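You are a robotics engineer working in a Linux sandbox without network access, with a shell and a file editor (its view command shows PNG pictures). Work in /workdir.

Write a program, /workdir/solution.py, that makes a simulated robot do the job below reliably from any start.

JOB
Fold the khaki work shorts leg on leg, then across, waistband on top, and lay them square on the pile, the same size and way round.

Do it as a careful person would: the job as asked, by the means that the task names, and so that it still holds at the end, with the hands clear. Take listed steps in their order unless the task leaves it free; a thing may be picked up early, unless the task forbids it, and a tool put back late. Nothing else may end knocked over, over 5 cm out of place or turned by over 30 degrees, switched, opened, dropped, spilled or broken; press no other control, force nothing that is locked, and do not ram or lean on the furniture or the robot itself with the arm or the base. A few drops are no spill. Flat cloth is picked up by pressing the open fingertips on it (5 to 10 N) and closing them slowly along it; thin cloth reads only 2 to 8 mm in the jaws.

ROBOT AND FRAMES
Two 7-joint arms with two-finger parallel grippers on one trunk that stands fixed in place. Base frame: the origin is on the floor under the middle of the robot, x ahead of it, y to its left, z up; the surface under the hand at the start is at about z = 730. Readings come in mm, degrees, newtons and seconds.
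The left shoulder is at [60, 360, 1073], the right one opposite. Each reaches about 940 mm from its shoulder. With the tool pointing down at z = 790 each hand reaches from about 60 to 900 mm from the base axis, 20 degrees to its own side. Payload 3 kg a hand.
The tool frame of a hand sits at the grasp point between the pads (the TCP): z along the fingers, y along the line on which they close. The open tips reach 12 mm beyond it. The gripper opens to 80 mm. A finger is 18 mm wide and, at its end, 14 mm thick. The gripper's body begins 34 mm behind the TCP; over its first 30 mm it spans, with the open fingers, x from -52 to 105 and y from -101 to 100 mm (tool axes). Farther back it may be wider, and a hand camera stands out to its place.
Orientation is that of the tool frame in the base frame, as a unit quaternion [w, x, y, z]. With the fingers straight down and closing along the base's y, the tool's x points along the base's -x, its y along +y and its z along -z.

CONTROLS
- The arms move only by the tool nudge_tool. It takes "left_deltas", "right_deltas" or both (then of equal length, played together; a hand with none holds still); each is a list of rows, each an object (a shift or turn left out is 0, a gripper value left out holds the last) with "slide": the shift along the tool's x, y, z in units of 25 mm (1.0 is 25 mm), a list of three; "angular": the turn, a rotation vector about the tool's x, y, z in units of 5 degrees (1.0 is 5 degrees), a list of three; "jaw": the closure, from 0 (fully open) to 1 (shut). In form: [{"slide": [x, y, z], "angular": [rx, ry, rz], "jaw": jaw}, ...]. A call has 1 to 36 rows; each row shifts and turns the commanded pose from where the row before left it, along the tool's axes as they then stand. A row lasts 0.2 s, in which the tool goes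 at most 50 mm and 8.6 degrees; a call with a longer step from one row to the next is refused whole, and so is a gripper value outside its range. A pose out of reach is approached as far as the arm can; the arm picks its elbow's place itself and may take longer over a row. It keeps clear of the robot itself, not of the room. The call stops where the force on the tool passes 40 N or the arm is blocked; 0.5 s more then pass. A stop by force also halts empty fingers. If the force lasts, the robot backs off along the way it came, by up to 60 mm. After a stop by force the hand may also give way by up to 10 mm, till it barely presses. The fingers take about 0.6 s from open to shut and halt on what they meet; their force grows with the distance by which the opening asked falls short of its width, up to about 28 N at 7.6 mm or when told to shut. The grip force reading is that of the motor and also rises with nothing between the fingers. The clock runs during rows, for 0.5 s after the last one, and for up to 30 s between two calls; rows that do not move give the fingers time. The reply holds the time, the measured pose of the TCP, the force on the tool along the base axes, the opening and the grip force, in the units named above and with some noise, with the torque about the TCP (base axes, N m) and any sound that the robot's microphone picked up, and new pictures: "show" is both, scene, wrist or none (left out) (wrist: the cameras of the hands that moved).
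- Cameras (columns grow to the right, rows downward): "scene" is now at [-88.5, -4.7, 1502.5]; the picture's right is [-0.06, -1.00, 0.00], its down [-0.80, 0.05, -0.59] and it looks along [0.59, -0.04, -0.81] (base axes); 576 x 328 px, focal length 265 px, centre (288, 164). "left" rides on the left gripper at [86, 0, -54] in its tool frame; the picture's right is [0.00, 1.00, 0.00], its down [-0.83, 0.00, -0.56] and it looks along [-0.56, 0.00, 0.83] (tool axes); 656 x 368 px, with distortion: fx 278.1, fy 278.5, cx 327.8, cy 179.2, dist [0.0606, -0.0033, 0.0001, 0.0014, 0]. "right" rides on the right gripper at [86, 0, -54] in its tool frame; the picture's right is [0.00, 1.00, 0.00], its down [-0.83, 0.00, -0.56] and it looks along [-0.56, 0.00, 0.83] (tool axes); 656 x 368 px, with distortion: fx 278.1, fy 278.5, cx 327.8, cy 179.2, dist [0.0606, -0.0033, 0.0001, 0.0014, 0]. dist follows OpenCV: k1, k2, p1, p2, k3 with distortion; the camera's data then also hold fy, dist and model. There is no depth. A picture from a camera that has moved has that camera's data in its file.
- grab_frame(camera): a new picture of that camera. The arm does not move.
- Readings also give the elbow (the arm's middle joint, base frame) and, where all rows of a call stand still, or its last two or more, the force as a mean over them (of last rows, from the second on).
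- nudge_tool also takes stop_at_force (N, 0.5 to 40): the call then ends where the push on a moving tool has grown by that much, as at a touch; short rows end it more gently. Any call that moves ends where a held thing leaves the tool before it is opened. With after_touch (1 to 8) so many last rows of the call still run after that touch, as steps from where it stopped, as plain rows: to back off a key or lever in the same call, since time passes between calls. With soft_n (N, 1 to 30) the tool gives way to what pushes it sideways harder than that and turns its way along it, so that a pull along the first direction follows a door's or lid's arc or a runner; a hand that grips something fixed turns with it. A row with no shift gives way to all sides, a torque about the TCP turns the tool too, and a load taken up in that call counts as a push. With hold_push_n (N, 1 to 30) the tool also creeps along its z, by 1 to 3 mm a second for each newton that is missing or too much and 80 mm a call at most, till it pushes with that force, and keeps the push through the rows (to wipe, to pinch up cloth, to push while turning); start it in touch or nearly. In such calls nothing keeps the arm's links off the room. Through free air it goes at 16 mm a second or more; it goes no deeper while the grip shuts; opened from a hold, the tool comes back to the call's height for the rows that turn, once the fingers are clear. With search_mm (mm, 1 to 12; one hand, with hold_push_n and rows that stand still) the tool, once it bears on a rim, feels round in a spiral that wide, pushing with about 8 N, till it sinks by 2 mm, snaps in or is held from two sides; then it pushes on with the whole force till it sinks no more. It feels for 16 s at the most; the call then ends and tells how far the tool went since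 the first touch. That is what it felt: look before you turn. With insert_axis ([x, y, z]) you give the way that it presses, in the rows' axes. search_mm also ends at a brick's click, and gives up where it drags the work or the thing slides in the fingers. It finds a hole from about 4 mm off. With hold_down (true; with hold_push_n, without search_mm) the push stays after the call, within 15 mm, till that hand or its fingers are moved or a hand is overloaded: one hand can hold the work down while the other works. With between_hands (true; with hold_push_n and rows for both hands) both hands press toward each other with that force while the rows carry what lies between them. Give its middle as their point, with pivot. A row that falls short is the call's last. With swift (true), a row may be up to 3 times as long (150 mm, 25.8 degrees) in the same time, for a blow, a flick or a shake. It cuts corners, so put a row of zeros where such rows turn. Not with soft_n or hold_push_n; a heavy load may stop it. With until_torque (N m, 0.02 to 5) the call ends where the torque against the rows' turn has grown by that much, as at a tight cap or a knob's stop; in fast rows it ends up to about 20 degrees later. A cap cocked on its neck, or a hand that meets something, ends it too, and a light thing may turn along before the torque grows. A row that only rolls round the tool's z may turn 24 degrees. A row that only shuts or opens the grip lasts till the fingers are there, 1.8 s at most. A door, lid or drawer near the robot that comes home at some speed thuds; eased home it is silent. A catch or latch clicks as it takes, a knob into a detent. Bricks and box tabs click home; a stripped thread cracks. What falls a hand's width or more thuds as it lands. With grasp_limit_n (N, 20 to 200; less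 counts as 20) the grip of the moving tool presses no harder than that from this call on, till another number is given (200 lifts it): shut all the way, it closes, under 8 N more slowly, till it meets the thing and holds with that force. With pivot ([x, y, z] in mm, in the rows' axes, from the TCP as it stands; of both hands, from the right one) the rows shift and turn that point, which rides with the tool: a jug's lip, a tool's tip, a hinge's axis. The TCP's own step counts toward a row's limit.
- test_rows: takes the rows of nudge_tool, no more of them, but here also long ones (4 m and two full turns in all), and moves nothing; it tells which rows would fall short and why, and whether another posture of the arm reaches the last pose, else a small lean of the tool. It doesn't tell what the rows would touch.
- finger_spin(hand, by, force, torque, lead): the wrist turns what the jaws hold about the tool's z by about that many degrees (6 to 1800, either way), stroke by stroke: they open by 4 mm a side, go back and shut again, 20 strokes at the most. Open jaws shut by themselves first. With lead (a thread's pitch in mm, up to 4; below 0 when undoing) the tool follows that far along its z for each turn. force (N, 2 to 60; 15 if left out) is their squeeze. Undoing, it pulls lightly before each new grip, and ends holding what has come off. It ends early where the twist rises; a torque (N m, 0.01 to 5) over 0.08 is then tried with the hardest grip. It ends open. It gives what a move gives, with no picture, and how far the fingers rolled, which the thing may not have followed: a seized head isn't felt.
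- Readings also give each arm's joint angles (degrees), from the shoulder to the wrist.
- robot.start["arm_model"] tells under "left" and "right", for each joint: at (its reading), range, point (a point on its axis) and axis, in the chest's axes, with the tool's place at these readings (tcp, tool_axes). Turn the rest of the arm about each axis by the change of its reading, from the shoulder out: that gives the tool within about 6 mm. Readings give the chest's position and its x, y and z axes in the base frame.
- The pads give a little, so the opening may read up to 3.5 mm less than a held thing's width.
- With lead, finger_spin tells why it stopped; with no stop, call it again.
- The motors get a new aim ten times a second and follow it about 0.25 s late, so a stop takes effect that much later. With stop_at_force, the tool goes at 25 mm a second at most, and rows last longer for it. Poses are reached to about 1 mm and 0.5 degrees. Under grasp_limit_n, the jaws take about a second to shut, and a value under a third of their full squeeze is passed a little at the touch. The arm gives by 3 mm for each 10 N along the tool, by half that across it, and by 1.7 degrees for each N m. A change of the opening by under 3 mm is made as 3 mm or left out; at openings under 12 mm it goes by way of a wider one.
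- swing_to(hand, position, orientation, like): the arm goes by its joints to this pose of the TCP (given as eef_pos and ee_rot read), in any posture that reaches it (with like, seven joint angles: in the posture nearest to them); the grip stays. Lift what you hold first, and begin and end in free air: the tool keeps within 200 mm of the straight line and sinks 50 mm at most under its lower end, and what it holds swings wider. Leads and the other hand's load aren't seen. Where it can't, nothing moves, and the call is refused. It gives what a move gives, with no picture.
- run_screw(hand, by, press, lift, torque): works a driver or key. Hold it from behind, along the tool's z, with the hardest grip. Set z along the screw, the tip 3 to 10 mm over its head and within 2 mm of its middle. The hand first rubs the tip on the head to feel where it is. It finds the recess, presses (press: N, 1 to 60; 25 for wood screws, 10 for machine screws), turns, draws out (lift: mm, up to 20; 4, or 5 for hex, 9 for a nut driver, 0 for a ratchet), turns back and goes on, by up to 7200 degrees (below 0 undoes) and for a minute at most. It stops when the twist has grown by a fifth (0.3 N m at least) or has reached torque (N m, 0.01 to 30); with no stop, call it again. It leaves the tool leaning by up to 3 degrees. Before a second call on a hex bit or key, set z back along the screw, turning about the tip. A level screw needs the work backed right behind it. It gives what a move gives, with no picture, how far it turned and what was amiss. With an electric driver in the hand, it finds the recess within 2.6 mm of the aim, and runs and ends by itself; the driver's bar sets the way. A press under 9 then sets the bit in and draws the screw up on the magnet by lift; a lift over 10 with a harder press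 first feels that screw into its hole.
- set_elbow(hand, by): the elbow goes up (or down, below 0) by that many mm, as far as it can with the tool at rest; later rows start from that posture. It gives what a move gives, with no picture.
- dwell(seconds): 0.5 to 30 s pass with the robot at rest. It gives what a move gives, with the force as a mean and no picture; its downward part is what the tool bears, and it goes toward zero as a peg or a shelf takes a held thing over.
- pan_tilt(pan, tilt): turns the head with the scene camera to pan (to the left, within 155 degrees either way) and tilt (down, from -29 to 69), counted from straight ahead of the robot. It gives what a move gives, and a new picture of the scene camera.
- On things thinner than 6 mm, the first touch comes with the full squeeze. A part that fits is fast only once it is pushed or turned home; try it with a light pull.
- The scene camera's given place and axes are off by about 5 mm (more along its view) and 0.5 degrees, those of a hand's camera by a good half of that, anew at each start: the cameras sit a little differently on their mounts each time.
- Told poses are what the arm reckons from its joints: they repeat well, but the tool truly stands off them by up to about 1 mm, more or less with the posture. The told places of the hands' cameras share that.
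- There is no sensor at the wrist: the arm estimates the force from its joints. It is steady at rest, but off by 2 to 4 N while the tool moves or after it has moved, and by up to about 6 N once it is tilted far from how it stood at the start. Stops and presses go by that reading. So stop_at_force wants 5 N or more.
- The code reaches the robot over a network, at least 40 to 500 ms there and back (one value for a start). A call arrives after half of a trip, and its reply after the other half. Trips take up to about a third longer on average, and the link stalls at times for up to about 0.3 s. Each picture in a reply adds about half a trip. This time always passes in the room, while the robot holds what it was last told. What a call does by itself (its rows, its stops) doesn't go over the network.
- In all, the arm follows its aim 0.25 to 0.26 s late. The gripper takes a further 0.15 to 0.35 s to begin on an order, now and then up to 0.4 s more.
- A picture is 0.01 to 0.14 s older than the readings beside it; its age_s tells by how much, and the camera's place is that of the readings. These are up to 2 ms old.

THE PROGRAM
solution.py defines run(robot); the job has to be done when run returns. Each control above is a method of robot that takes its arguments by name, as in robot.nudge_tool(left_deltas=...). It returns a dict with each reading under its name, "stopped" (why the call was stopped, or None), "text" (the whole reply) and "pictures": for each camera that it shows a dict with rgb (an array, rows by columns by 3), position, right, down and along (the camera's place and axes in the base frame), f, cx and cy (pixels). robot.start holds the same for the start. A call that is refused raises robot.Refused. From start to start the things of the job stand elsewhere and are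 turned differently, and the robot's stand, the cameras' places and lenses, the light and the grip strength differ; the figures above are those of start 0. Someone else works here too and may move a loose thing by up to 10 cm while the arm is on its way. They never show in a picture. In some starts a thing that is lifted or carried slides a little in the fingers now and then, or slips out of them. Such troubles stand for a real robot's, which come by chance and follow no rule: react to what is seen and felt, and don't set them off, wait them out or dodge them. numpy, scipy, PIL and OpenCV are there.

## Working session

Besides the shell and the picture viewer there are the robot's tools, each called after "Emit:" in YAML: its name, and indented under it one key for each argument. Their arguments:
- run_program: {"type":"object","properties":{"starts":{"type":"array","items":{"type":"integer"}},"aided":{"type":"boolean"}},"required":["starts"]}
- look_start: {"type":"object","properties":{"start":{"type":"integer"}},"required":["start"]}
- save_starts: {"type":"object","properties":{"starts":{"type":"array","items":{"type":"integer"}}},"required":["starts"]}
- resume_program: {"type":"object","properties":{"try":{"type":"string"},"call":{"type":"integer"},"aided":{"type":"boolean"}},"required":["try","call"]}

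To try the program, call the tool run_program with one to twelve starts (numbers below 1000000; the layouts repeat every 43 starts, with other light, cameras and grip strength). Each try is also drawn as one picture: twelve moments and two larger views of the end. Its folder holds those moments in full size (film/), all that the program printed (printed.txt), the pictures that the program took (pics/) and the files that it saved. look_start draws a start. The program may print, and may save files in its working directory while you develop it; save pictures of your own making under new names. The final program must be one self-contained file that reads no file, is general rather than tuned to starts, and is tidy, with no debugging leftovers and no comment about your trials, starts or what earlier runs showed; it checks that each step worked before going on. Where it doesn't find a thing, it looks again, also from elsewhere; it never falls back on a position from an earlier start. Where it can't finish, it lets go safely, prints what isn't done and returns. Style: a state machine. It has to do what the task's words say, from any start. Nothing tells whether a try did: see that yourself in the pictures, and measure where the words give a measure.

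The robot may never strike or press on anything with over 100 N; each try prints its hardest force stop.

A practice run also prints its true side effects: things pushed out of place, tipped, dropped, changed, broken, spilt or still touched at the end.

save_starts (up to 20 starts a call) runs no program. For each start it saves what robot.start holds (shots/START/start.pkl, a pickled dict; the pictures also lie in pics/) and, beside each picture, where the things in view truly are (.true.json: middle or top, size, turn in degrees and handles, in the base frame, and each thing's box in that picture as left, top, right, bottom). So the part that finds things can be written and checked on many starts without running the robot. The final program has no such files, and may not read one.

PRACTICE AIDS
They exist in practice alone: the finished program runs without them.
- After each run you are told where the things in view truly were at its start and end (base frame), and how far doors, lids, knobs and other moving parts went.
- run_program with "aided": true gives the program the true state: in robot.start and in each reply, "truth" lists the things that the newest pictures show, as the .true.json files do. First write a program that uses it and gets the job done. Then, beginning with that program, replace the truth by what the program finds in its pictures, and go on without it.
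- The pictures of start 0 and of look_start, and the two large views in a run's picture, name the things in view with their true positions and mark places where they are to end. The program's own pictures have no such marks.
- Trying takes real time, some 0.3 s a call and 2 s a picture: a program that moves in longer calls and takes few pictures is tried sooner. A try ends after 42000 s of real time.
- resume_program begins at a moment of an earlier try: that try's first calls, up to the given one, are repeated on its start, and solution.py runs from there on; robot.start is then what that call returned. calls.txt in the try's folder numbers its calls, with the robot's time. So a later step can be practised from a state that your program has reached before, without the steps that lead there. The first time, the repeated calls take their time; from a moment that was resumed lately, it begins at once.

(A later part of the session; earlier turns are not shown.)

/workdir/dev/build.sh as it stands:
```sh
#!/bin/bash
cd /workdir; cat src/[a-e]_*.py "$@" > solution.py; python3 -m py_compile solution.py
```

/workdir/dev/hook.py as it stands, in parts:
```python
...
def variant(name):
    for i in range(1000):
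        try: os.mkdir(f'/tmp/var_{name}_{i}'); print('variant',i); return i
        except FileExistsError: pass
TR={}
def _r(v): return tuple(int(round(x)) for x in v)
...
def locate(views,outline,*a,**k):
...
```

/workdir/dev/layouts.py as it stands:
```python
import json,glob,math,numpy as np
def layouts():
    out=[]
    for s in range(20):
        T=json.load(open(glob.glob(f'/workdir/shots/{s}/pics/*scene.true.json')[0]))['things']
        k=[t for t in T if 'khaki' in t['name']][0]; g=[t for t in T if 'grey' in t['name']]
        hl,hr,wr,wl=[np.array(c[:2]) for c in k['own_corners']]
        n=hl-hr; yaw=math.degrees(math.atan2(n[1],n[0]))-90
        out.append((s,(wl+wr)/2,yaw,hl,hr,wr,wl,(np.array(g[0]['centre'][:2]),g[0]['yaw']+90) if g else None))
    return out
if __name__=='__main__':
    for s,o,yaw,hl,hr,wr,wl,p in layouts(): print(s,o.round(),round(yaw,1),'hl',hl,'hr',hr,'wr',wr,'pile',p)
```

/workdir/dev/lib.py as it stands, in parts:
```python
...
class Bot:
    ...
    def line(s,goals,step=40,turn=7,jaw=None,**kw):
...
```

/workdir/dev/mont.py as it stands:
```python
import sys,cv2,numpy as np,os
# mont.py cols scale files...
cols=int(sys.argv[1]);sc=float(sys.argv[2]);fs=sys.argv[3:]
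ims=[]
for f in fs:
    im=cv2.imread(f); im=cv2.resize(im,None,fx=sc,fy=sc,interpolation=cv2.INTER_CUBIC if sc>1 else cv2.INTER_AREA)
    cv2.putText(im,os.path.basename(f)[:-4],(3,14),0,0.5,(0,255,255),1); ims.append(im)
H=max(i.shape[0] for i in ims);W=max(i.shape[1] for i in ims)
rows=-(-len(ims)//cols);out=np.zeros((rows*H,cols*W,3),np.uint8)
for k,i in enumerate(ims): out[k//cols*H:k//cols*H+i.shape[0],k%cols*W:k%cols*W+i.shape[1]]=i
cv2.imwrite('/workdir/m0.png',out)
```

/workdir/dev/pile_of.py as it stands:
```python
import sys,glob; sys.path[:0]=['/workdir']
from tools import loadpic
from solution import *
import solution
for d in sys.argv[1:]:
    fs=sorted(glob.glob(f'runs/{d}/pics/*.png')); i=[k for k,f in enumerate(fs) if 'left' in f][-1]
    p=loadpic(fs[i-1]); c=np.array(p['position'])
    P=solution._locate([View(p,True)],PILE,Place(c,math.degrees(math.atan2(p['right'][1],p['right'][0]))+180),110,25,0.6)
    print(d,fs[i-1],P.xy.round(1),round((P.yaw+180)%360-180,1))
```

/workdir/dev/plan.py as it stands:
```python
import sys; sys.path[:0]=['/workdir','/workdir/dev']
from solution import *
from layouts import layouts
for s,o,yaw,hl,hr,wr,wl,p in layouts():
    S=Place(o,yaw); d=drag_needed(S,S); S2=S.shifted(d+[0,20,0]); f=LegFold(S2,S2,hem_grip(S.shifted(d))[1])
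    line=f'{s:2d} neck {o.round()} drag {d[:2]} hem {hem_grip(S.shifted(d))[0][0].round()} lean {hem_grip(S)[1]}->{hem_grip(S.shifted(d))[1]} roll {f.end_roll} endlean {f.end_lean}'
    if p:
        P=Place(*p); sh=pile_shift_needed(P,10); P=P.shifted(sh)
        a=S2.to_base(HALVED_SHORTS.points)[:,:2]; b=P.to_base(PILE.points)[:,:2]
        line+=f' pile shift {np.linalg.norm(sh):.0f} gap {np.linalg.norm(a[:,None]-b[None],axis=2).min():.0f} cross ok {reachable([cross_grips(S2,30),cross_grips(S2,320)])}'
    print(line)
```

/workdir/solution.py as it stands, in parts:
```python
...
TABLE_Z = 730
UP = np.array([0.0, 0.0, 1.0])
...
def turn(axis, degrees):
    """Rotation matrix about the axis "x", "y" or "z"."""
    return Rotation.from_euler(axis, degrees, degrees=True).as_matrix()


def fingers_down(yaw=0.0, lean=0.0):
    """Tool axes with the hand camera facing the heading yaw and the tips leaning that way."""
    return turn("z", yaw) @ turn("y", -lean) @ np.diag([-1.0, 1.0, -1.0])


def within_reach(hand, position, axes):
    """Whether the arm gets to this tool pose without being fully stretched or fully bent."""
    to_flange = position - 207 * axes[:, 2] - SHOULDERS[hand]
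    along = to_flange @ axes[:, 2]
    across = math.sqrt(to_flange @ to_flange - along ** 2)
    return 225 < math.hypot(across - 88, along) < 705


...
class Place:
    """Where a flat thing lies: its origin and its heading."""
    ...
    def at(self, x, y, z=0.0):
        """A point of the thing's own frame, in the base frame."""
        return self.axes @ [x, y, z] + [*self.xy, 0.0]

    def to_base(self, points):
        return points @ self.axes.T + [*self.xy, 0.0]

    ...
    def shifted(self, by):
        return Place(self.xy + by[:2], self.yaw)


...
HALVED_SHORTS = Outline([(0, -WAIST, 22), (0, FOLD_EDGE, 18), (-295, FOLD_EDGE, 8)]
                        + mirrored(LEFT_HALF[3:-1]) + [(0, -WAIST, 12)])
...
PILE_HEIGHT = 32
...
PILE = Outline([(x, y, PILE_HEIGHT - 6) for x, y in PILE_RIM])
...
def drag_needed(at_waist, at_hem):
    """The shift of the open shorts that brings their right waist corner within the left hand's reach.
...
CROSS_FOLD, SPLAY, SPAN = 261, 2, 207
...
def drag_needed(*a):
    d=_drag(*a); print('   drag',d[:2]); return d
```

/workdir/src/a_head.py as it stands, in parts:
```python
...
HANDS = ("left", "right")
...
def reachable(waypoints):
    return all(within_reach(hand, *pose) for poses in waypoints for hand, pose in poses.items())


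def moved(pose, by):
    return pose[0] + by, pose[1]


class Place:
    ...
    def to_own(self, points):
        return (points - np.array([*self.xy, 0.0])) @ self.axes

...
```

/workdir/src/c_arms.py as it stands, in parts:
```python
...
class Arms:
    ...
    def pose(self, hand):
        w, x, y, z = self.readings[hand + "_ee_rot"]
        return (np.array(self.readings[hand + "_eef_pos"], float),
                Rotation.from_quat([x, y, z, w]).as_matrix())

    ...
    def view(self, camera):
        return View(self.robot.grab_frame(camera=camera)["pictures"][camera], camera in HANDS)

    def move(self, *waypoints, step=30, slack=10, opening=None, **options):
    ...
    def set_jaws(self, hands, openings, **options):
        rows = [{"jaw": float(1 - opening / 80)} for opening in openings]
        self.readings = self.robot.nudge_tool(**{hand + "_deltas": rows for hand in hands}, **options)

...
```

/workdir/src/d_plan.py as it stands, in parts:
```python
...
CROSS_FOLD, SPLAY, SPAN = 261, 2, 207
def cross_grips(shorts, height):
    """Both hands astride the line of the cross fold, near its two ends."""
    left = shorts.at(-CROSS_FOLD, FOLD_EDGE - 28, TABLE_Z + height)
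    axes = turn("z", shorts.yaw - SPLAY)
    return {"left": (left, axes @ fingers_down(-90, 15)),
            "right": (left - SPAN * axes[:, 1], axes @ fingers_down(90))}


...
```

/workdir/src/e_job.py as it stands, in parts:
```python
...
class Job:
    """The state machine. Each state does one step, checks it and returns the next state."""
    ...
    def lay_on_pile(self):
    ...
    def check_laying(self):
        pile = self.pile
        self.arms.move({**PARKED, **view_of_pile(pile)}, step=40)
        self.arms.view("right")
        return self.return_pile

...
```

```bash
cd /workdir; cat > dev/path2.py <<'EOF'
def laying_path(pile):
    v=CUR
    end = pile.at(v['a'], v['n'], TABLE_Z + PILE_HEIGHT + v['z'])
    b=math.radians(v['skew']); touch=250*math.cos(b)+28*math.sin(b)-v['z']
    steps=[(touch+35,touch+v['extra']+5)]+[(h,h+v['extra']) for h in np.linspace(touch,40,5)]+[(10,10+0.6*v['extra']),(0,0)]
    path = []
    for height, ahead in steps:
        skew=v['skew']*min(1,height/(0.85*touch)); tilt=v['tilt']+(v['top']-v['tilt'])*min(1,height/v['ramp'])
        axes = turn("z", pile.yaw - v['splay'] + skew) @ turn("x", -skew)
        left = end + ahead * axes[:, 0] + height * UP
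        tilted = axes @ turn("y", -tilt)
        path.append({"left": (left, tilted @ fingers_down(-90, v['lean'])),
                     "right": (left - (SPAN + v['stretch']) * axes[:, 1], tilted @ fingers_down(90))})
    return path
BASE=dict(a=-104,n=127,z=42,splay=2,tilt=30,top=30,ramp=100,stretch=3,skew=30,extra=24,lean=35)
EOF
cat > dev/plan2.py <<'EOF'
import sys; sys.path[:0]=['/workdir','/workdir/dev']
import solution; from solution import *
from layouts import layouts
exec(open('dev/path2.py').read())
WALL={0:860,1:860,2:860,3:860,4:860,5:945,7:860,8:860,10:905,11:905,12:860,13:840,14:850,15:860,16:910,17:860,18:860,19:860}
BODY=np.array([[x,y,z] for x in(-52,105) for y in (-101,101) for z in (-34,-100)]+[[0,0,12]])
def ok(P,wall):
    path=laying_path(P)
    return all(within_reach('left',*p['left']) and max((q+BODY@R.T)[:,0].max() for q,R in p.values())<wall-25 for p in path)
for var in [{},dict(top=50),dict(skew=20),dict(skew=20,top=50),dict(skew=15,top=50),dict(skew=15,top=60,lean=45),dict(skew=0,top=50),dict(skew=0,top=60,lean=45)]:
    CUR={**BASE,**var}; line=[]
    for s,o,yaw,hl,hr,wr,wl,p in layouts():
        if not p: continue
        P=Place(*p); S=Place(o,yaw); S2=S.shifted(drag_needed(S,S)+[0,20,0])
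        r=next((d,a) for d in range(0,400,10) for a in (20,40,60) if ok(P.shifted(d*turn('z',a)[:,1]),WALL[s]))
        P2=P.shifted(r[0]*turn('z',r[1])[:,1]); a=S2.to_base(HALVED_SHORTS.points)[:,:2]; b=P2.to_base(PILE.points)[:,:2]
        gap=np.linalg.norm(a[:,None]-b[None],axis=2).min()
        line.append(f"{r[0]}" +(f"@{r[1]}" if r[0] else '')+(f"[{gap:.0f}]" if gap<60 else ''))
    print(var,' '.join(line))
EOF
python3 dev/plan2.py
```

```text
   drag [  0. 115.]
   drag [ 0. 20.]
   drag [ 0. 65.]
   drag [  0. 165.]
   drag [  0. 115.]
   drag [-25.  45.]
   drag [ 0. 65.]
   drag [ 0. 15.]
   drag [-15.  65.]
   drag [-20.  65.]
   drag [ 0. 65.]
   drag [0. 0.]
   drag [-10.  75.]
   drag [  0. 165.]
   drag [-20.  15.]
   drag [ 0. 65.]
   drag [ 0. 65.]
   drag [ 0. 65.]
{} 0 0 30@20 130@20 10@20 0 0 40@40 40@20 30@60 0 0 0 60@20 0 100@40 20@20 0
   drag [  0. 115.]
   drag [ 0. 20.]
   drag [ 0. 65.]
   drag [  0. 165.]
   drag [  0. 115.]
   drag [-25.  45.]
   drag [ 0. 65.]
   drag [ 0. 15.]
   drag [-15.  65.]
   drag [-20.  65.]
   drag [ 0. 65.]
   drag [0. 0.]
   drag [-10.  75.]
   drag [  0. 165.]
   drag [-20.  15.]
   drag [ 0. 65.]
   drag [ 0. 65.]
   drag [ 0. 65.]
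{'top': 50} 0 0 30@20 130@20 10@20 0 0 60@20[59] 40@20 20@20 0 0 0 60@20 0 120@40 20@20 0
   drag [  0. 115.]
   drag [ 0. 20.]
   drag [ 0. 65.]
   drag [  0. 165.]
   drag [  0. 115.]
   drag [-25.  45.]
   drag [ 0. 65.]
   drag [ 0. 15.]
   drag [-15.  65.]
   drag [-20.  65.]
   drag [ 0. 65.]
   drag [0. 0.]
   drag [-10.  75.]
   drag [  0. 165.]
   drag [-20.  15.]
   drag [ 0. 65.]
   drag [ 0. 65.]
   drag [ 0. 65.]
{'skew': 20} 0 0 70@20 140@40 20@20 20@40 20@20 90@40[33] 80@20 50@60 10@20 10@20 0 60@20 0 140@40 20@20 0
   drag [  0. 115.]
   drag [ 0. 20.]
   drag [ 0. 65.]
   drag [  0. 165.]
   drag [  0. 115.]
   drag [-25.  45.]
   drag [ 0. 65.]
   drag [ 0. 15.]
   drag [-15.  65.]
   drag [-20.  65.]
   drag [ 0. 65.]
   drag [0. 0.]
   drag [-10.  75.]
   drag [  0. 165.]
   drag [-20.  15.]
   drag [ 0. 65.]
   drag [ 0. 65.]
   drag [ 0. 65.]
{'skew': 20, 'top': 50} 0 0 70@20 140@40 20@20 30@20 20@20 80@40[42] 80@20 40@20 10@20 0 0 60@20 0 140@40 20@20 0
   drag [  0. 115.]
   drag [ 0. 20.]
   drag [ 0. 65.]
   drag [  0. 165.]
   drag [  0. 115.]
   drag [-25.  45.]
   drag [ 0. 65.]
   drag [ 0. 15.]
   drag [-15.  65.]
   drag [-20.  65.]
   drag [ 0. 65.]
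   drag [0. 0.]
   drag [-10.  75.]
   drag [  0. 165.]
   drag [-20.  15.]
   drag [ 0. 65.]
   drag [ 0. 65.]
   drag [ 0. 65.]
{'skew': 15, 'top': 50} 0 0 90@20 160@40 40@20 40@40 40@20 100@40[25] 100@20 60@40 30@20 0 10@40 80@40 0 160@40[51] 20@20 20@40
   drag [  0. 115.]
   drag [ 0. 20.]
   drag [ 0. 65.]
   drag [  0. 165.]
   drag [  0. 115.]
   drag [-25.  45.]
   drag [ 0. 65.]
   drag [ 0. 15.]
   drag [-15.  65.]
   drag [-20.  65.]
   drag [ 0. 65.]
   drag [0. 0.]
   drag [-10.  75.]
   drag [  0. 165.]
   drag [-20.  15.]
   drag [ 0. 65.]
   drag [ 0. 65.]
   drag [ 0. 65.]
{'skew': 15, 'top': 60, 'lean': 45} 0 0 100@40 160@40 40@40 50@40 50@40 100@40[25] 110@40 70@40 40@20 0 30@20 80@40 0 160@40[51] 10@20 30@20
   drag [  0. 115.]
   drag [ 0. 20.]
   drag [ 0. 65.]
   drag [  0. 165.]
   drag [  0. 115.]
   drag [-25.  45.]
   drag [ 0. 65.]
   drag [ 0. 15.]
   drag [-15.  65.]
   drag [-20.  65.]
   drag [ 0. 65.]
   drag [0. 0.]
   drag [-10.  75.]
   drag [  0. 165.]
   drag [-20.  15.]
   drag [ 0. 65.]
   drag [ 0. 65.]
   drag [ 0. 65.]
{'skew': 0, 'top': 50} 20@20 50@20 130@40 210@40 90@40 90@40 90@40 140@40[0] 140@40 110@40 70@40 10@20 60@20 140@20 0 200@40[17] 20@20 80@20
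   drag [  0. 115.]
   drag [ 0. 20.]
   drag [ 0. 65.]
   drag [  0. 165.]
   drag [  0. 115.]
   drag [-25.  45.]
   drag [ 0. 65.]
   drag [ 0. 15.]
   drag [-15.  65.]
   drag [-20.  65.]
   drag [ 0. 65.]
   drag [0. 0.]
   drag [-10.  75.]
   drag [  0. 165.]
   drag [-20.  15.]
   drag [ 0. 65.]
   drag [ 0. 65.]
   drag [ 0. 65.]
{'skew': 0, 'top': 60, 'lean': 45} 10@20 50@20 130@40 210@40 90@40 90@40 90@40 130@40[0] 140@40 110@40 70@20 0 60@20 130@40 0 190@40[25] 10@20 80@20
```

```bash
cd /workdir; echo 'cat src/[a-e]_*.py > dev/core.py' >> dev/build.sh; sed -i 's/^import solution; from solution import \*/from core import */; s/^from solution import \*/from core import */' dev/plan.py dev/plan2.py dev/pile_of.py; sed -i 's/solution._locate/locate/; /^import solution$/d' dev/pile_of.py; sed -i "s#sys.path\[:0\]=\['/workdir'\]#sys.path[:0]=['/workdir','/workdir/dev']#" dev/pile_of.py
cat > dev/lay_only.py <<'EOF'
PILES={82.8:((545.6,-414),15.6),68.8:((548.5,-500.3),15.7),77.4:((562.1,-493.6),19.6)}
def lay_run(self):
    global CUR
    i=variant(NAME); CUR={**BASE,**VARIANTS[i%len(VARIANTS)]}
    self.pile=self.pile_home=Place(*PILES[min(PILES,key=lambda t:abs(t-self.robot.start['clock']))])
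    print(VARIANTS[i%len(VARIANTS)], reachable(laying_path(self.pile)))
    self.lay_on_pile(); print('   q',_r(self.arms.readings['right_joint angles'])); self.check_laying()
Job.run=lay_run
EOF
cat > dev/v1.py <<'EOF'
NAME='lay2'
VARIANTS=[dict(skew=0),dict(skew=15),dict(skew=22,top=45),dict(skew=15),dict(skew=15)]
EOF
dev/build.sh dev/hook.py dev/path2.py dev/v1.py dev/lay_only.py
```

```text
(no output)
```

Emit:
resume_program:
  try: "035_start16"
  call: 36
  aided: true

```text
start 16: the program ran to its end; ended at 101 s after 7 calls; force stops 0; side effects: none; picture: runs/036_start16/film.png
truly, at the start (base frame, mm): khaki work shorts middle [583.0, 120.0, 733.0], its own corners (two of the hem, then the upper outer ends) [[329.0, 424.0, 737.0], [362.0, -209.0, 736.0], [835.0, -65.0, 737.0], [813.0, 327.0, 741.0]], the middle of its top edge [825.0, 133.0, 732.0], 100% lying open; folded grey shorts middle [548.0, -415.0, 754.0], turned -73.0 degrees; folded blue shorts middle [539.0, -407.0, 738.0], turned -76.0 degrees
truly, at the end (base frame, mm): khaki work shorts middle [529.0, -400.0, 773.0], its own corners (two of the hem, then the upper outer ends) [[620.0, -540.0, 764.0], [642.0, -529.0, 763.0], [693.0, -411.0, 769.0], [678.0, -414.0, 784.0]], the middle of its top edge [637.0, -229.0, 775.0], 31% lying open; folded grey shorts middle [548.0, -415.0, 754.0], turned -73.0 degrees; folded blue shorts middle [539.0, -407.0, 738.0], turned -76.0 degrees
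variant 0
{'skew': 0} True
   q (79, 51, -102, 147, 91, 61, -184)
   ! 101.1 ['left hand out of reach, approached as far as the arm can: row 4 (row 4: the arm would meet the other arm; short by 11.0 mm and 2.0 degrees)']
EXC Trouble('the left hand did not get to [ 560.  400. 1080.]') [('g', 669), ('check_laying', 586), ('move', 254)]
```

Emit:
resume_program:
  try: "035_start16"
  call: 36
  aided: true

```text
start 16: the program ran to its end; ended at 102 s after 7 calls; force stops 0; side effects: none; picture: runs/037_start16/film.png
truly, at the start (base frame, mm): khaki work shorts middle [583.0, 120.0, 733.0], its own corners (two of the hem, then the upper outer ends) [[329.0, 424.0, 737.0], [362.0, -209.0, 736.0], [835.0, -65.0, 737.0], [813.0, 327.0, 741.0]], the middle of its top edge [825.0, 133.0, 732.0], 100% lying open; folded grey shorts middle [548.0, -415.0, 754.0], turned -73.0 degrees; folded blue shorts middle [539.0, -407.0, 738.0], turned -76.0 degrees
truly, at the end (base frame, mm): khaki work shorts middle [528.0, -399.0, 773.0], its own corners (two of the hem, then the upper outer ends) [[616.0, -525.0, 768.0], [634.0, -522.0, 763.0], [692.0, -412.0, 768.0], [677.0, -413.0, 783.0]], the middle of its top edge [636.0, -229.0, 773.0], 31% lying open; folded grey shorts middle [548.0, -415.0, 754.0], turned -73.0 degrees; folded blue shorts middle [539.0, -407.0, 738.0], turned -76.0 degrees
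variant 1
{'skew': 15} True
   q (79, 50, -102, 147, 91, 61, -184)
   ! 101.6 ['left hand out of reach, approached as far as the arm can: row 4 (row 4: the arm would meet the other arm; short by 28.0 mm and 4.0 degrees)']
EXC Trouble('the left hand did not get to [ 560.  400. 1080.]') [('g', 669), ('check_laying', 586), ('move', 254)]
```

Emit:
resume_program:
  try: "035_start16"
  call: 36
  aided: true

```text
start 16: the program ran to its end; ended at 104 s after 8 calls; force stops 0; side effects: none; picture: runs/038_start16/film.png
truly, at the start (base frame, mm): khaki work shorts middle [583.0, 120.0, 733.0], its own corners (two of the hem, then the upper outer ends) [[329.0, 424.0, 737.0], [362.0, -209.0, 736.0], [835.0, -65.0, 737.0], [813.0, 327.0, 741.0]], the middle of its top edge [825.0, 133.0, 732.0], 100% lying open; folded grey shorts middle [548.0, -415.0, 754.0], turned -73.0 degrees; folded blue shorts middle [539.0, -407.0, 738.0], turned -76.0 degrees
truly, at the end (base frame, mm): khaki work shorts middle [528.0, -400.0, 773.0], its own corners (two of the hem, then the upper outer ends) [[625.0, -527.0, 764.0], [638.0, -510.0, 763.0], [694.0, -412.0, 768.0], [677.0, -413.0, 784.0]], the middle of its top edge [639.0, -229.0, 777.0], 31% lying open; folded grey shorts middle [548.0, -415.0, 754.0], turned -73.0 degrees; folded blue shorts middle [539.0, -407.0, 738.0], turned -76.0 degrees
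variant 2
{'skew': 22, 'top': 45} True
   q (-138, 19, 117, 155, 8, 9, -135)
RESULT 103.7 a -141..141 n -130..155 size 285x282 top 802 C [(-114, 155, 784), (-141, -101, 786), (75, -125, 777), (141, 151, 777)] hl,hr,wr,wl [(41, -130, 764), (58, -117, 763), (140, -40, 768), (124, -36, 784)] neck (141, 151, 777)
```

Emit:
resume_program:
  try: "035_start13"
  call: 35
  aided: true

```text
start 13: the program ran to its end; ended at 89 s after 8 calls; force stops 0; side effects: none; picture: runs/039_start13/film.png
truly, at the start (base frame, mm): khaki work shorts middle [528.0, 119.0, 733.0], its own corners (two of the hem, then the upper outer ends) [[266.0, 416.0, 736.0], [316.0, -216.0, 736.0], [785.0, -60.0, 737.0], [753.0, 332.0, 741.0]], the middle of its top edge [769.0, 138.0, 732.0], 100% lying open; folded grey shorts middle [552.0, -502.0, 754.0], turned -74.0 degrees; folded blue shorts middle [543.0, -494.0, 738.0], turned -77.0 degrees
truly, at the end (base frame, mm): khaki work shorts middle [527.0, -483.0, 772.0], its own corners (two of the hem, then the upper outer ends) [[602.0, -620.0, 765.0], [646.0, -626.0, 761.0], [687.0, -465.0, 767.0], [678.0, -484.0, 786.0]], the middle of its top edge [618.0, -303.0, 778.0], 32% lying open; folded grey shorts middle [552.0, -502.0, 754.0], turned -74.0 degrees; folded blue shorts middle [543.0, -494.0, 738.0], turned -77.0 degrees
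variant 3
{'skew': 15} True
   q (-138, 8, 110, 144, 38, 20, -166)
RESULT 89.2 a -125..140 n -145..179 size 324x265 top 800 C [(-122, 159, 788), (-125, -128, 766), (62, -143, 773), (118, 179, 769)] hl,hr,wr,wl [(16, -127, 765), (56, -145, 761), (140, -2, 767), (126, -17, 786)] neck (118, 173, 778)
```

Emit:
resume_program:
  try: "035_start9"
  call: 35
  aided: true

```text
start 9: the program ran to its end; ended at 98 s after 8 calls; force stops 0; side effects: none; picture: runs/040_start9/film.png
truly, at the start (base frame, mm): khaki work shorts middle [523.0, 127.0, 733.0], its own corners (two of the hem, then the upper outer ends) [[282.0, 442.0, 737.0], [289.0, -192.0, 737.0], [767.0, -68.0, 737.0], [762.0, 324.0, 741.0]], the middle of its top edge [765.0, 130.0, 732.0], 100% lying open
truly, at the end (base frame, mm): khaki work shorts middle [542.0, -483.0, 771.0], its own corners (two of the hem, then the upper outer ends) [[638.0, -604.0, 764.0], [667.0, -619.0, 782.0], [706.0, -469.0, 767.0], [692.0, -490.0, 788.0]], the middle of its top edge [637.0, -310.0, 787.0], 31% lying open; folded grey shorts middle [563.0, -493.0, 754.0], turned -70.0 degrees; folded blue shorts middle [551.0, -483.0, 738.0], turned -73.0 degrees
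variant 4
{'skew': 15} True
   q (-98, 0, 71, 139, 50, 27, -177)
RESULT 98.2 a -140..143 n -154..153 size 307x283 top 793 C [(-125, 147, 783), (-140, -119, 778), (55, -154, 782), (133, 153, 778)] hl,hr,wr,wl [(33, -130, 764), (55, -154, 782), (143, -26, 767), (122, -41, 788)] neck (132, 147, 787)
```

```bash
cd /workdir; for s in 0 16 13 9; do echo start $s $(grep -A1 grab_frame runs/035_start$s/calls.txt | tr '\n' ';' | tail -c 330); done
cat > dev/cross_only.py <<'EOF'
def show(self,tag):
    for h in HANDS: self.robot.grab_frame(camera=h)
    r=self.arms.readings; S=self.shorts; k=TR['khaki']
    print('  ',tag,'w',r['left_width'],r['right_width'],'z',r['left_eef_pos'][2],r['right_eef_pos'][2],'hl,hr,wr,wl,neck',[_r(S.to_own(np.array(p))+[CROSS_FOLD,0,0]) for p in k['own_corners']+[k['neck']]])
def cross_run(self):
    i=variant(NAME); v={**PBASE,**VARIANTS[i%len(VARIANTS)]}; print(VARIANTS[i%len(VARIANTS)])
    arms=self.arms; p,R=arms.pose('left'); yaw=math.degrees(math.atan2(-R[1,0],-R[0,0]))+90
    guess=Place(p+turn('z',yaw)@[CROSS_FOLD,0,0],yaw)
    shorts=self.shorts=locate([arms.view(h) for h in HANDS], HALVED_SHORTS, guess, 110, 15, share=0.6)
    show(self,'flat')
    arms.move(cross_grips(shorts, 120), step=40)
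    poses=cross_grips(shorts, 30); o=v['opening']
    arms.move({hand: moved(pose, 35 * UP) for hand, pose in poses.items()}, opening=o); arms.move(poses)
    arms.set_jaws(poses, [o] * 10, hold_push_n=v['push'])
    for seq in v['seq']:
        arms.set_jaws(poses, seq, hold_push_n=v['push'])
        if v['pics']: show(self,'step')
    arms.set_jaws(poses, [0, 0]); show(self,'shut')
    arms.move(cross_grips(shorts, 320), step=25); show(self,'up')
PBASE=dict(opening=80,push=7,seq=[[64,48,32,16,0,0]],pics=False)
Job.run=cross_run
EOF
cat > dev/v1.py <<'EOF'
NAME='cross1'
VARIANTS=[dict(seq=[[64,48],[32,16],[0,0]],pics=True)]
EOF
dev/build.sh dev/hook.py dev/v1.py dev/cross_only.py
```

```text
start 0 4 8.8 s grab_frame;5 10.3 s nudge_tool;--;11 19.1 s grab_frame;12 20.7 s nudge_tool;--;19 40.4 s grab_frame;20 43.1 s nudge_tool;--;26 54.1 s grab_frame;27 57.7 s nudge_tool;28 57.9 s grab_frame;29 58.3 s grab_frame;30 60.5 s nudge_tool;
start 16 4 9.5 s grab_frame;5 10.8 s nudge_tool;--;11 24.1 s grab_frame;12 25.4 s nudge_tool;--;19 43.1 s grab_frame;20 45.6 s nudge_tool;--;26 57.8 s grab_frame;27 61.9 s nudge_tool;28 62.0 s grab_frame;29 62.2 s grab_frame;30 64.1 s nudge_tool;--;38 85.9 s grab_frame;39 93.5 s nudge_tool;--;44 102.7 s grab_frame;45 107.5 s nudge_tool;
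start 13 4 11.4 s grab_frame;5 13.4 s nudge_tool;--;11 22.2 s grab_frame;12 23.5 s nudge_tool;--;18 36.2 s grab_frame;19 38.7 s nudge_tool;--;25 49.4 s grab_frame;26 52.7 s nudge_tool;27 52.8 s grab_frame;28 53.0 s grab_frame;29 55.2 s nudge_tool;--;37 74.3 s grab_frame;38 80.6 s nudge_tool;--;43 89.3 s grab_frame;44 93.4 s nudge_tool;
start 9 4 10.3 s grab_frame;5 12.4 s nudge_tool;--;11 21.0 s grab_frame;12 22.4 s nudge_tool;--;18 35.7 s grab_frame;19 38.2 s nudge_tool;--;25 49.6 s grab_frame;26 53.1 s nudge_tool;27 53.2 s grab_frame;28 53.4 s grab_frame;29 55.4 s nudge_tool;--;37 81.1 s grab_frame;38 87.2 s nudge_tool;--;43 98.5 s grab_frame;44 103.6 s nudge_tool;
```

Emit:
resume_program:
  try: "035_start0"
  call: 27
  aided: true

```text
start 0: the program ran to its end; ended at 86 s after 23 calls; force stops 0; side effects: work shorts is still touched; picture: runs/041_start0/film.png
truly, at the start (base frame, mm): khaki work shorts middle [533.0, -30.0, 733.0], its own corners (two of the hem, then the upper outer ends) [[279.0, 274.0, 737.0], [312.0, -359.0, 736.0], [785.0, -215.0, 737.0], [764.0, 177.0, 741.0]], the middle of its top edge [775.0, -17.0, 732.0], 100% lying open; folded grey shorts middle [455.0, -535.0, 754.0], turned -89.0 degrees; folded blue shorts middle [447.0, -537.0, 738.0], turned -92.0 degrees
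truly, at the end (base frame, mm): khaki work shorts middle [509.0, -62.0, 918.0], its own corners (two of the hem, then the upper outer ends) [[488.0, -248.0, 859.0], [461.0, -100.0, 734.0], [534.0, -90.0, 769.0], [566.0, -132.0, 801.0]], the middle of its top edge [548.0, 55.0, 806.0], 11% lying open
variant 0
{'seq': [[64, 48], [32, 16], [0, 0]], 'pics': True}
   HALVED_SHORTS (761, 82) 6.8 sh 0.96 TRUE yaw 6.9 at (763, 83) wl-wr (-3, 1, 20) hl-hr (7, 10, 20) neck (1, -10, 744) top 764
   flat w 79.5 79.7 z 1049.8 1051.6 hl,hr,wr,wl,neck [(-202, -307, 752), (-209, -317, 732), (264, -196, 734), (261, -195, 754), (265, -10, 744)]
   step w 47.7 48.2 z 748.2 747.5 hl,hr,wr,wl,neck [(-198, -304, 755), (-209, -317, 733), (257, -189, 735), (253, -188, 754), (249, -2, 747)]
   ! 72.5 ['stopped in row 2 (left hand): the held thing left the tool; the commanded pose is now the measured one']
   step w 15.3 15.7 z 749.0 747.9 hl,hr,wr,wl,neck [(-189, -297, 756), (-207, -309, 733), (250, -181, 735), (239, -186, 756), (233, 1, 750)]
   step w 7.6 8.1 z 748.5 748.0 hl,hr,wr,wl,neck [(-187, -296, 755), (-207, -306, 733), (248, -180, 734), (235, -190, 754), (231, 0, 749)]
   shut w 7.6 8.1 z 748.5 748.0 hl,hr,wr,wl,neck [(-187, -296, 755), (-207, -306, 733), (248, -180, 734), (235, -190, 754), (231, 0, 749)]
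   up w 7.4 3.8 z 1045.7 1047.6 hl,hr,wr,wl,neck [(-31, -298, 856), (-40, -144, 732), (25, -144, 769), (52, -189, 803), (48, 0, 806)]
```

```bash
cd /workdir; d=$(ls -d runs/0*_start0 | tail -1); ls $d/pics | grep png | tr '\n' ' '; python3 dev/mont.py 2 0.8 $(ls $d/pics/*_left.png $d/pics/*_right.png | sort | tail -10)
```

```text
036_left.png 037_right.png 038_left.png 039_right.png 047_left.png 048_right.png 051_left.png 052_right.png 055_left.png 056_right.png 058_left.png 059_right.png 062_left.png 063_right.png 
```

View /workdir/m0.png

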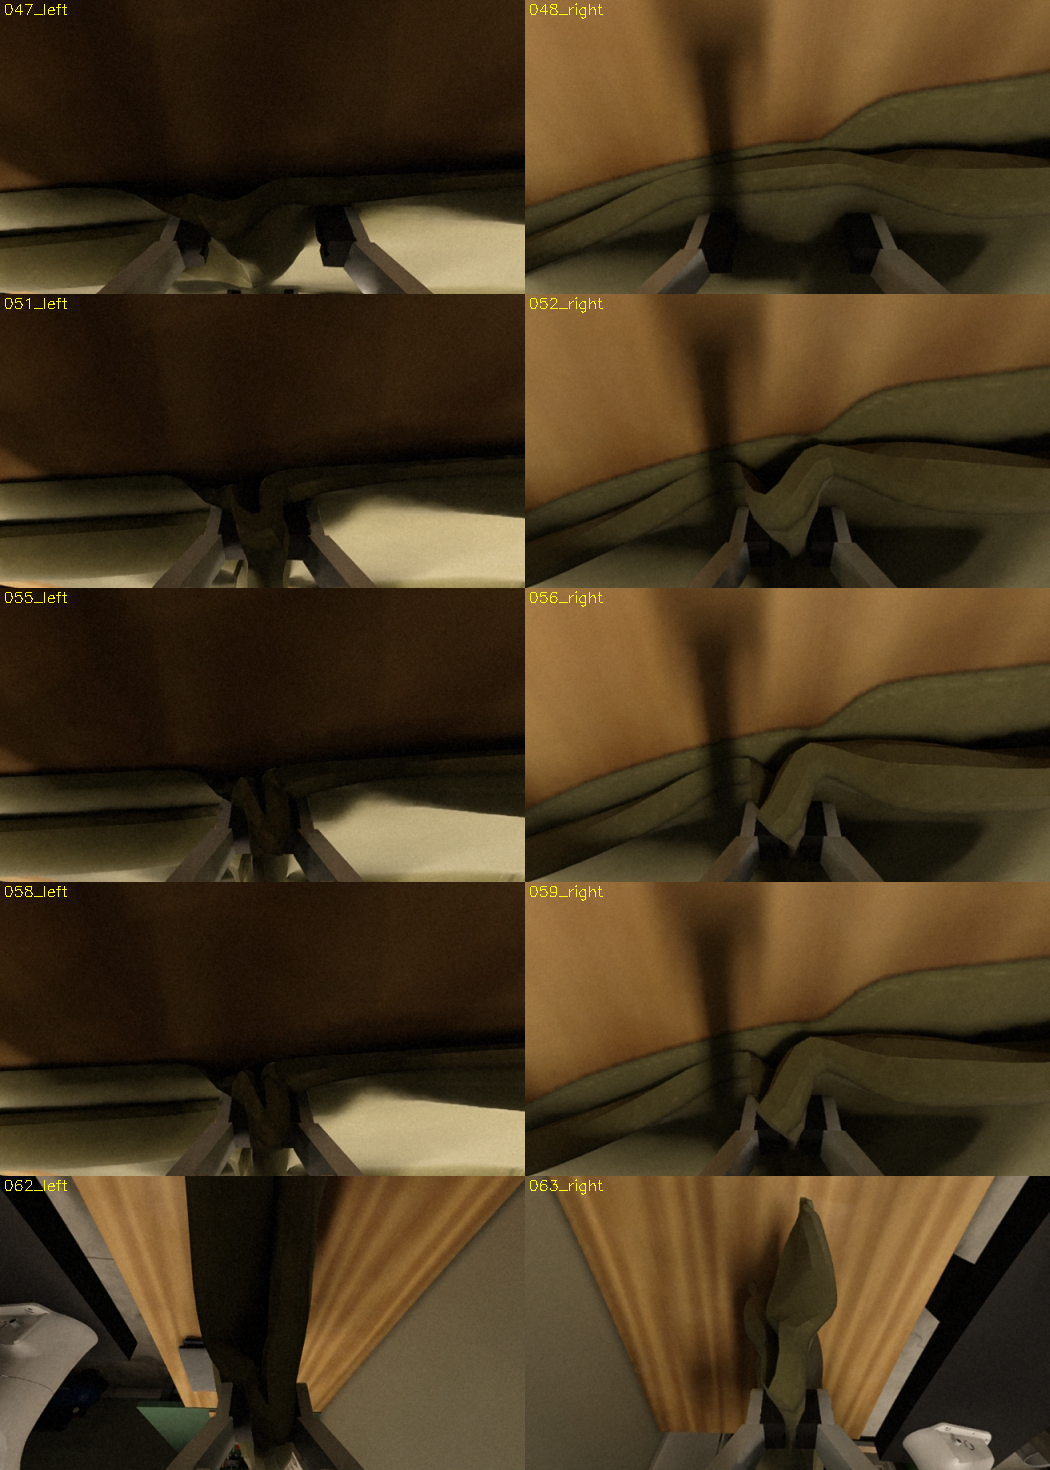

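```bash
cd /workdir; sed -i "s/    for h in HANDS: self.robot.grab_frame(camera=h)/    self.robot.grab_frame(camera='right')/; s/    show(self,'flat')//" dev/cross_only.py; cat > dev/v1.py <<'EOF'
NAME='cross2'
SLOW=[list(np.linspace(80,0,17)[1:])+[0]]
VARIANTS=[dict(push=10),dict(seq=SLOW),dict(push=10,seq=SLOW),dict(push=5,seq=SLOW)]
EOF
dev/build.sh dev/hook.py dev/v1.py dev/cross_only.py
```

```text
(no output)
```

Emit:
resume_program:
  try: "035_start0"
  call: 27
  aided: true

```text
start 0: the program ran to its end; ended at 76 s after 11 calls; force stops 0; side effects: work shorts is still touched; picture: runs/042_start0/film.png
truly, at the start (base frame, mm): khaki work shorts middle [533.0, -30.0, 733.0], its own corners (two of the hem, then the upper outer ends) [[279.0, 274.0, 737.0], [312.0, -359.0, 736.0], [785.0, -215.0, 737.0], [764.0, 177.0, 741.0]], the middle of its top edge [775.0, -17.0, 732.0], 100% lying open; folded grey shorts middle [455.0, -535.0, 754.0], turned -89.0 degrees; folded blue shorts middle [447.0, -537.0, 738.0], turned -92.0 degrees
truly, at the end (base frame, mm): khaki work shorts middle [511.0, -90.0, 938.0], its own corners (two of the hem, then the upper outer ends) [[476.0, -256.0, 875.0], [539.0, -262.0, 854.0], [511.0, -128.0, 785.0], [543.0, -133.0, 799.0]], the middle of its top edge [527.0, 41.0, 798.0], 8% lying open; folded grey shorts middle [455.0, -535.0, 754.0], turned -89.0 degrees
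variant 0
{'push': 10}
   HALVED_SHORTS (761, 82) 6.8 sh 0.96 TRUE yaw 6.9 at (763, 83) wl-wr (-3, 1, 20) hl-hr (7, 10, 20) neck (1, -10, 744) top 764
   shut w 10.1 9.6 z 748.1 747.3 hl,hr,wr,wl,neck [(-168, -312, 753), (-179, -321, 732), (236, -193, 735), (231, -193, 754), (232, -6, 748)]
   up w 9.6 9.5 z 1043.4 1046.1 hl,hr,wr,wl,neck [(-55, -304, 874), (-1, -316, 855), (-10, -179, 785), (22, -186, 799), (21, -11, 798)]
```

Emit:
resume_program:
  try: "035_start0"
  call: 27
  aided: true

```text
start 0: the program ran to its end; ended at 75 s after 11 calls; force stops 0; side effects: work shorts is still touched; picture: runs/043_start0/film.png
truly, at the start (base frame, mm): khaki work shorts middle [533.0, -30.0, 733.0], its own corners (two of the hem, then the upper outer ends) [[279.0, 274.0, 737.0], [312.0, -359.0, 736.0], [785.0, -215.0, 737.0], [764.0, 177.0, 741.0]], the middle of its top edge [775.0, -17.0, 732.0], 100% lying open; folded grey shorts middle [455.0, -535.0, 754.0], turned -89.0 degrees; folded blue shorts middle [447.0, -537.0, 738.0], turned -92.0 degrees
truly, at the end (base frame, mm): khaki work shorts middle [512.0, -89.0, 938.0], its own corners (two of the hem, then the upper outer ends) [[475.0, -256.0, 876.0], [536.0, -263.0, 854.0], [517.0, -125.0, 785.0], [548.0, -132.0, 799.0]], the middle of its top edge [531.0, 45.0, 798.0], 9% lying open
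variant 1
{'seq': [[np.float64(75.0), np.float64(70.0), np.float64(65.0), np.float64(60.0), np.float64(55.0), np.float64(50.0), np.float64(45.0), np.float64(40.0), np.float64(35.0), np.float64(30.0), np.float64(25.0), np.float64(20.0), np.float64(15.0), np.float64(10.0), np.float64(5.0), np.float64(0.0), 0]]}
   HALVED_SHORTS (761, 82) 6.8 sh 0.96 TRUE yaw 6.9 at (763, 83) wl-wr (-3, 1, 20) hl-hr (7, 10, 20) neck (1, -10, 744) top 764
   shut w 10.4 9.3 z 748.3 748.5 hl,hr,wr,wl,neck [(-167, -311, 753), (-182, -320, 732), (240, -190, 735), (234, -189, 755), (232, -5, 750)]
   up w 10.1 9.2 z 1045.8 1047.0 hl,hr,wr,wl,neck [(-63, -302, 875), (-2, -314, 854), (-19, -176, 785), (12, -186, 798), (9, -8, 797)]
```

Emit:
resume_program:
  try: "035_start0"
  call: 27
  aided: true

```text
start 0: the program ran to its end; ended at 79 s after 11 calls; force stops 0; side effects: work shorts is still touched; picture: runs/044_start0/film.png
truly, at the start (base frame, mm): khaki work shorts middle [533.0, -30.0, 733.0], its own corners (two of the hem, then the upper outer ends) [[279.0, 274.0, 737.0], [312.0, -359.0, 736.0], [785.0, -215.0, 737.0], [764.0, 177.0, 741.0]], the middle of its top edge [775.0, -17.0, 732.0], 100% lying open; folded grey shorts middle [455.0, -535.0, 754.0], turned -89.0 degrees; folded blue shorts middle [447.0, -537.0, 738.0], turned -92.0 degrees
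truly, at the end (base frame, mm): khaki work shorts middle [511.0, -91.0, 938.0], its own corners (two of the hem, then the upper outer ends) [[476.0, -256.0, 875.0], [539.0, -264.0, 856.0], [511.0, -129.0, 786.0], [544.0, -134.0, 800.0]], the middle of its top edge [525.0, 40.0, 798.0], 8% lying open; folded grey shorts middle [455.0, -535.0, 754.0], turned -89.0 degrees
variant 2
{'push': 10, 'seq': [[np.float64(75.0), np.float64(70.0), np.float64(65.0), np.float64(60.0), np.float64(55.0), np.float64(50.0), np.float64(45.0), np.float64(40.0), np.float64(35.0), np.float64(30.0), np.float64(25.0), np.float64(20.0), np.float64(15.0), np.float64(10.0), np.float64(5.0), np.float64(0.0), 0]]}
   HALVED_SHORTS (761, 82) 6.8 sh 0.96 TRUE yaw 6.9 at (763, 83) wl-wr (-3, 1, 20) hl-hr (7, 10, 20) neck (1, -10, 744) top 764
   shut w 9.6 9.5 z 748.1 747.0 hl,hr,wr,wl,neck [(-169, -310, 754), (-180, -321, 733), (237, -194, 735), (232, -193, 755), (232, -8, 751)]
   up w 9.1 9.3 z 1043.9 1046.6 hl,hr,wr,wl,neck [(-58, -304, 875), (0, -318, 856), (-12, -179, 786), (21, -188, 800), (18, -13, 798)]
```

```bash
cd /workdir; cat > dev/plan2.py <<'EOF'
import sys; sys.path[:0]=['/workdir','/workdir/dev']
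from core import *
from layouts import layouts
exec(open('dev/path2.py').read())
WALL={0:860,1:860,2:860,3:860,4:860,5:945,7:860,8:860,10:905,11:905,12:860,13:840,14:850,15:860,16:910,17:860,18:860,19:860}
BODY=np.array([[x,y,z] for x in(-52,105) for y in (-101,101) for z in (-34,-100)]+[[0,0,12]])
def ok(P,wall):
    path=laying_path(P)
    return all(within_reach('left',*p['left']) and max((q+BODY@R.T)[:,0].max() for q,R in p.values())<wall-20 for p in path)
for var in [dict(skew=30),dict(skew=25),dict(skew=20),dict(skew=25,top=45),dict(skew=35,top=45)]:
    CUR={**BASE,**var}; line=[]
    for s,o,yaw,hl,hr,wr,wl,p in layouts():
        if not p: continue
        P=Place(*p); S=Place(o,yaw); S2=S.shifted(drag_needed(S,S)+[0,20,0])
        out=[]
        for e in (0,25):
            d=next((d for d in range(0,400,10) if ok(P.shifted(d*turn('z',P.yaw+30)[:,1]+[-e,0,0]),WALL[s])),999)
            P2=P.shifted(d*turn('z',P.yaw+30)[:,1]+[-e,0,0]); a=S2.to_base(HALVED_SHORTS.points)[:,:2]; b=P2.to_base(PILE.points)[:,:2]
            gap=np.linalg.norm(a[:,None]-b[None],axis=2).min(); near=b[:,0].min()-(WALL[s]-605)
            out.append(f"{d}"+(f"[g{gap:.0f}]" if gap<60 else '')+(f"[n{near:.0f}]" if near<20 and d else ''))
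        if out[0]!='0': line.append(f"{s}:"+'/'.join(out))
    print(var,' '.join(line))
EOF
python3 dev/plan2.py; python3 dev/mont.py 2 1.0 shots/14/pics/*scene.png shots/14/pics/*left.png shots/14/pics/*right.png shots/10/pics/*scene.png
```

```text
{'skew': 30} 2:30/20 3:130/120 4:10/0 8:100[g24]/30 10:40/30 11:40/0 15:60/50 17:130/100 18:30/20
{'skew': 25} 2:50/30 3:130/120 4:10/0 8:170[g1]/60[g50] 10:60/40 11:60/10 15:60/50 17:190[g9]/130[g54] 18:30/20
{'skew': 20} 2:70/50 3:140/130 4:20/0 5:30/10 7:20/10 8:270[g1]/110[g3] 10:80/60 11:60/20 12:10/0 15:60/50 17:300[g2]/160[g25] 18:30/20
{'skew': 25, 'top': 45} 2:50/30 3:130/120 4:10/0 5:10/0 8:110[g14]/60[g50] 10:60/40 11:20/10 15:60/50 17:150[g46]/130[g54] 18:30/20
{'skew': 35, 'top': 45} 2:30/10 3:130/110 8:50/30 10:40/20 11:20/0 15:60/40 17:120/100 18:30/20
```

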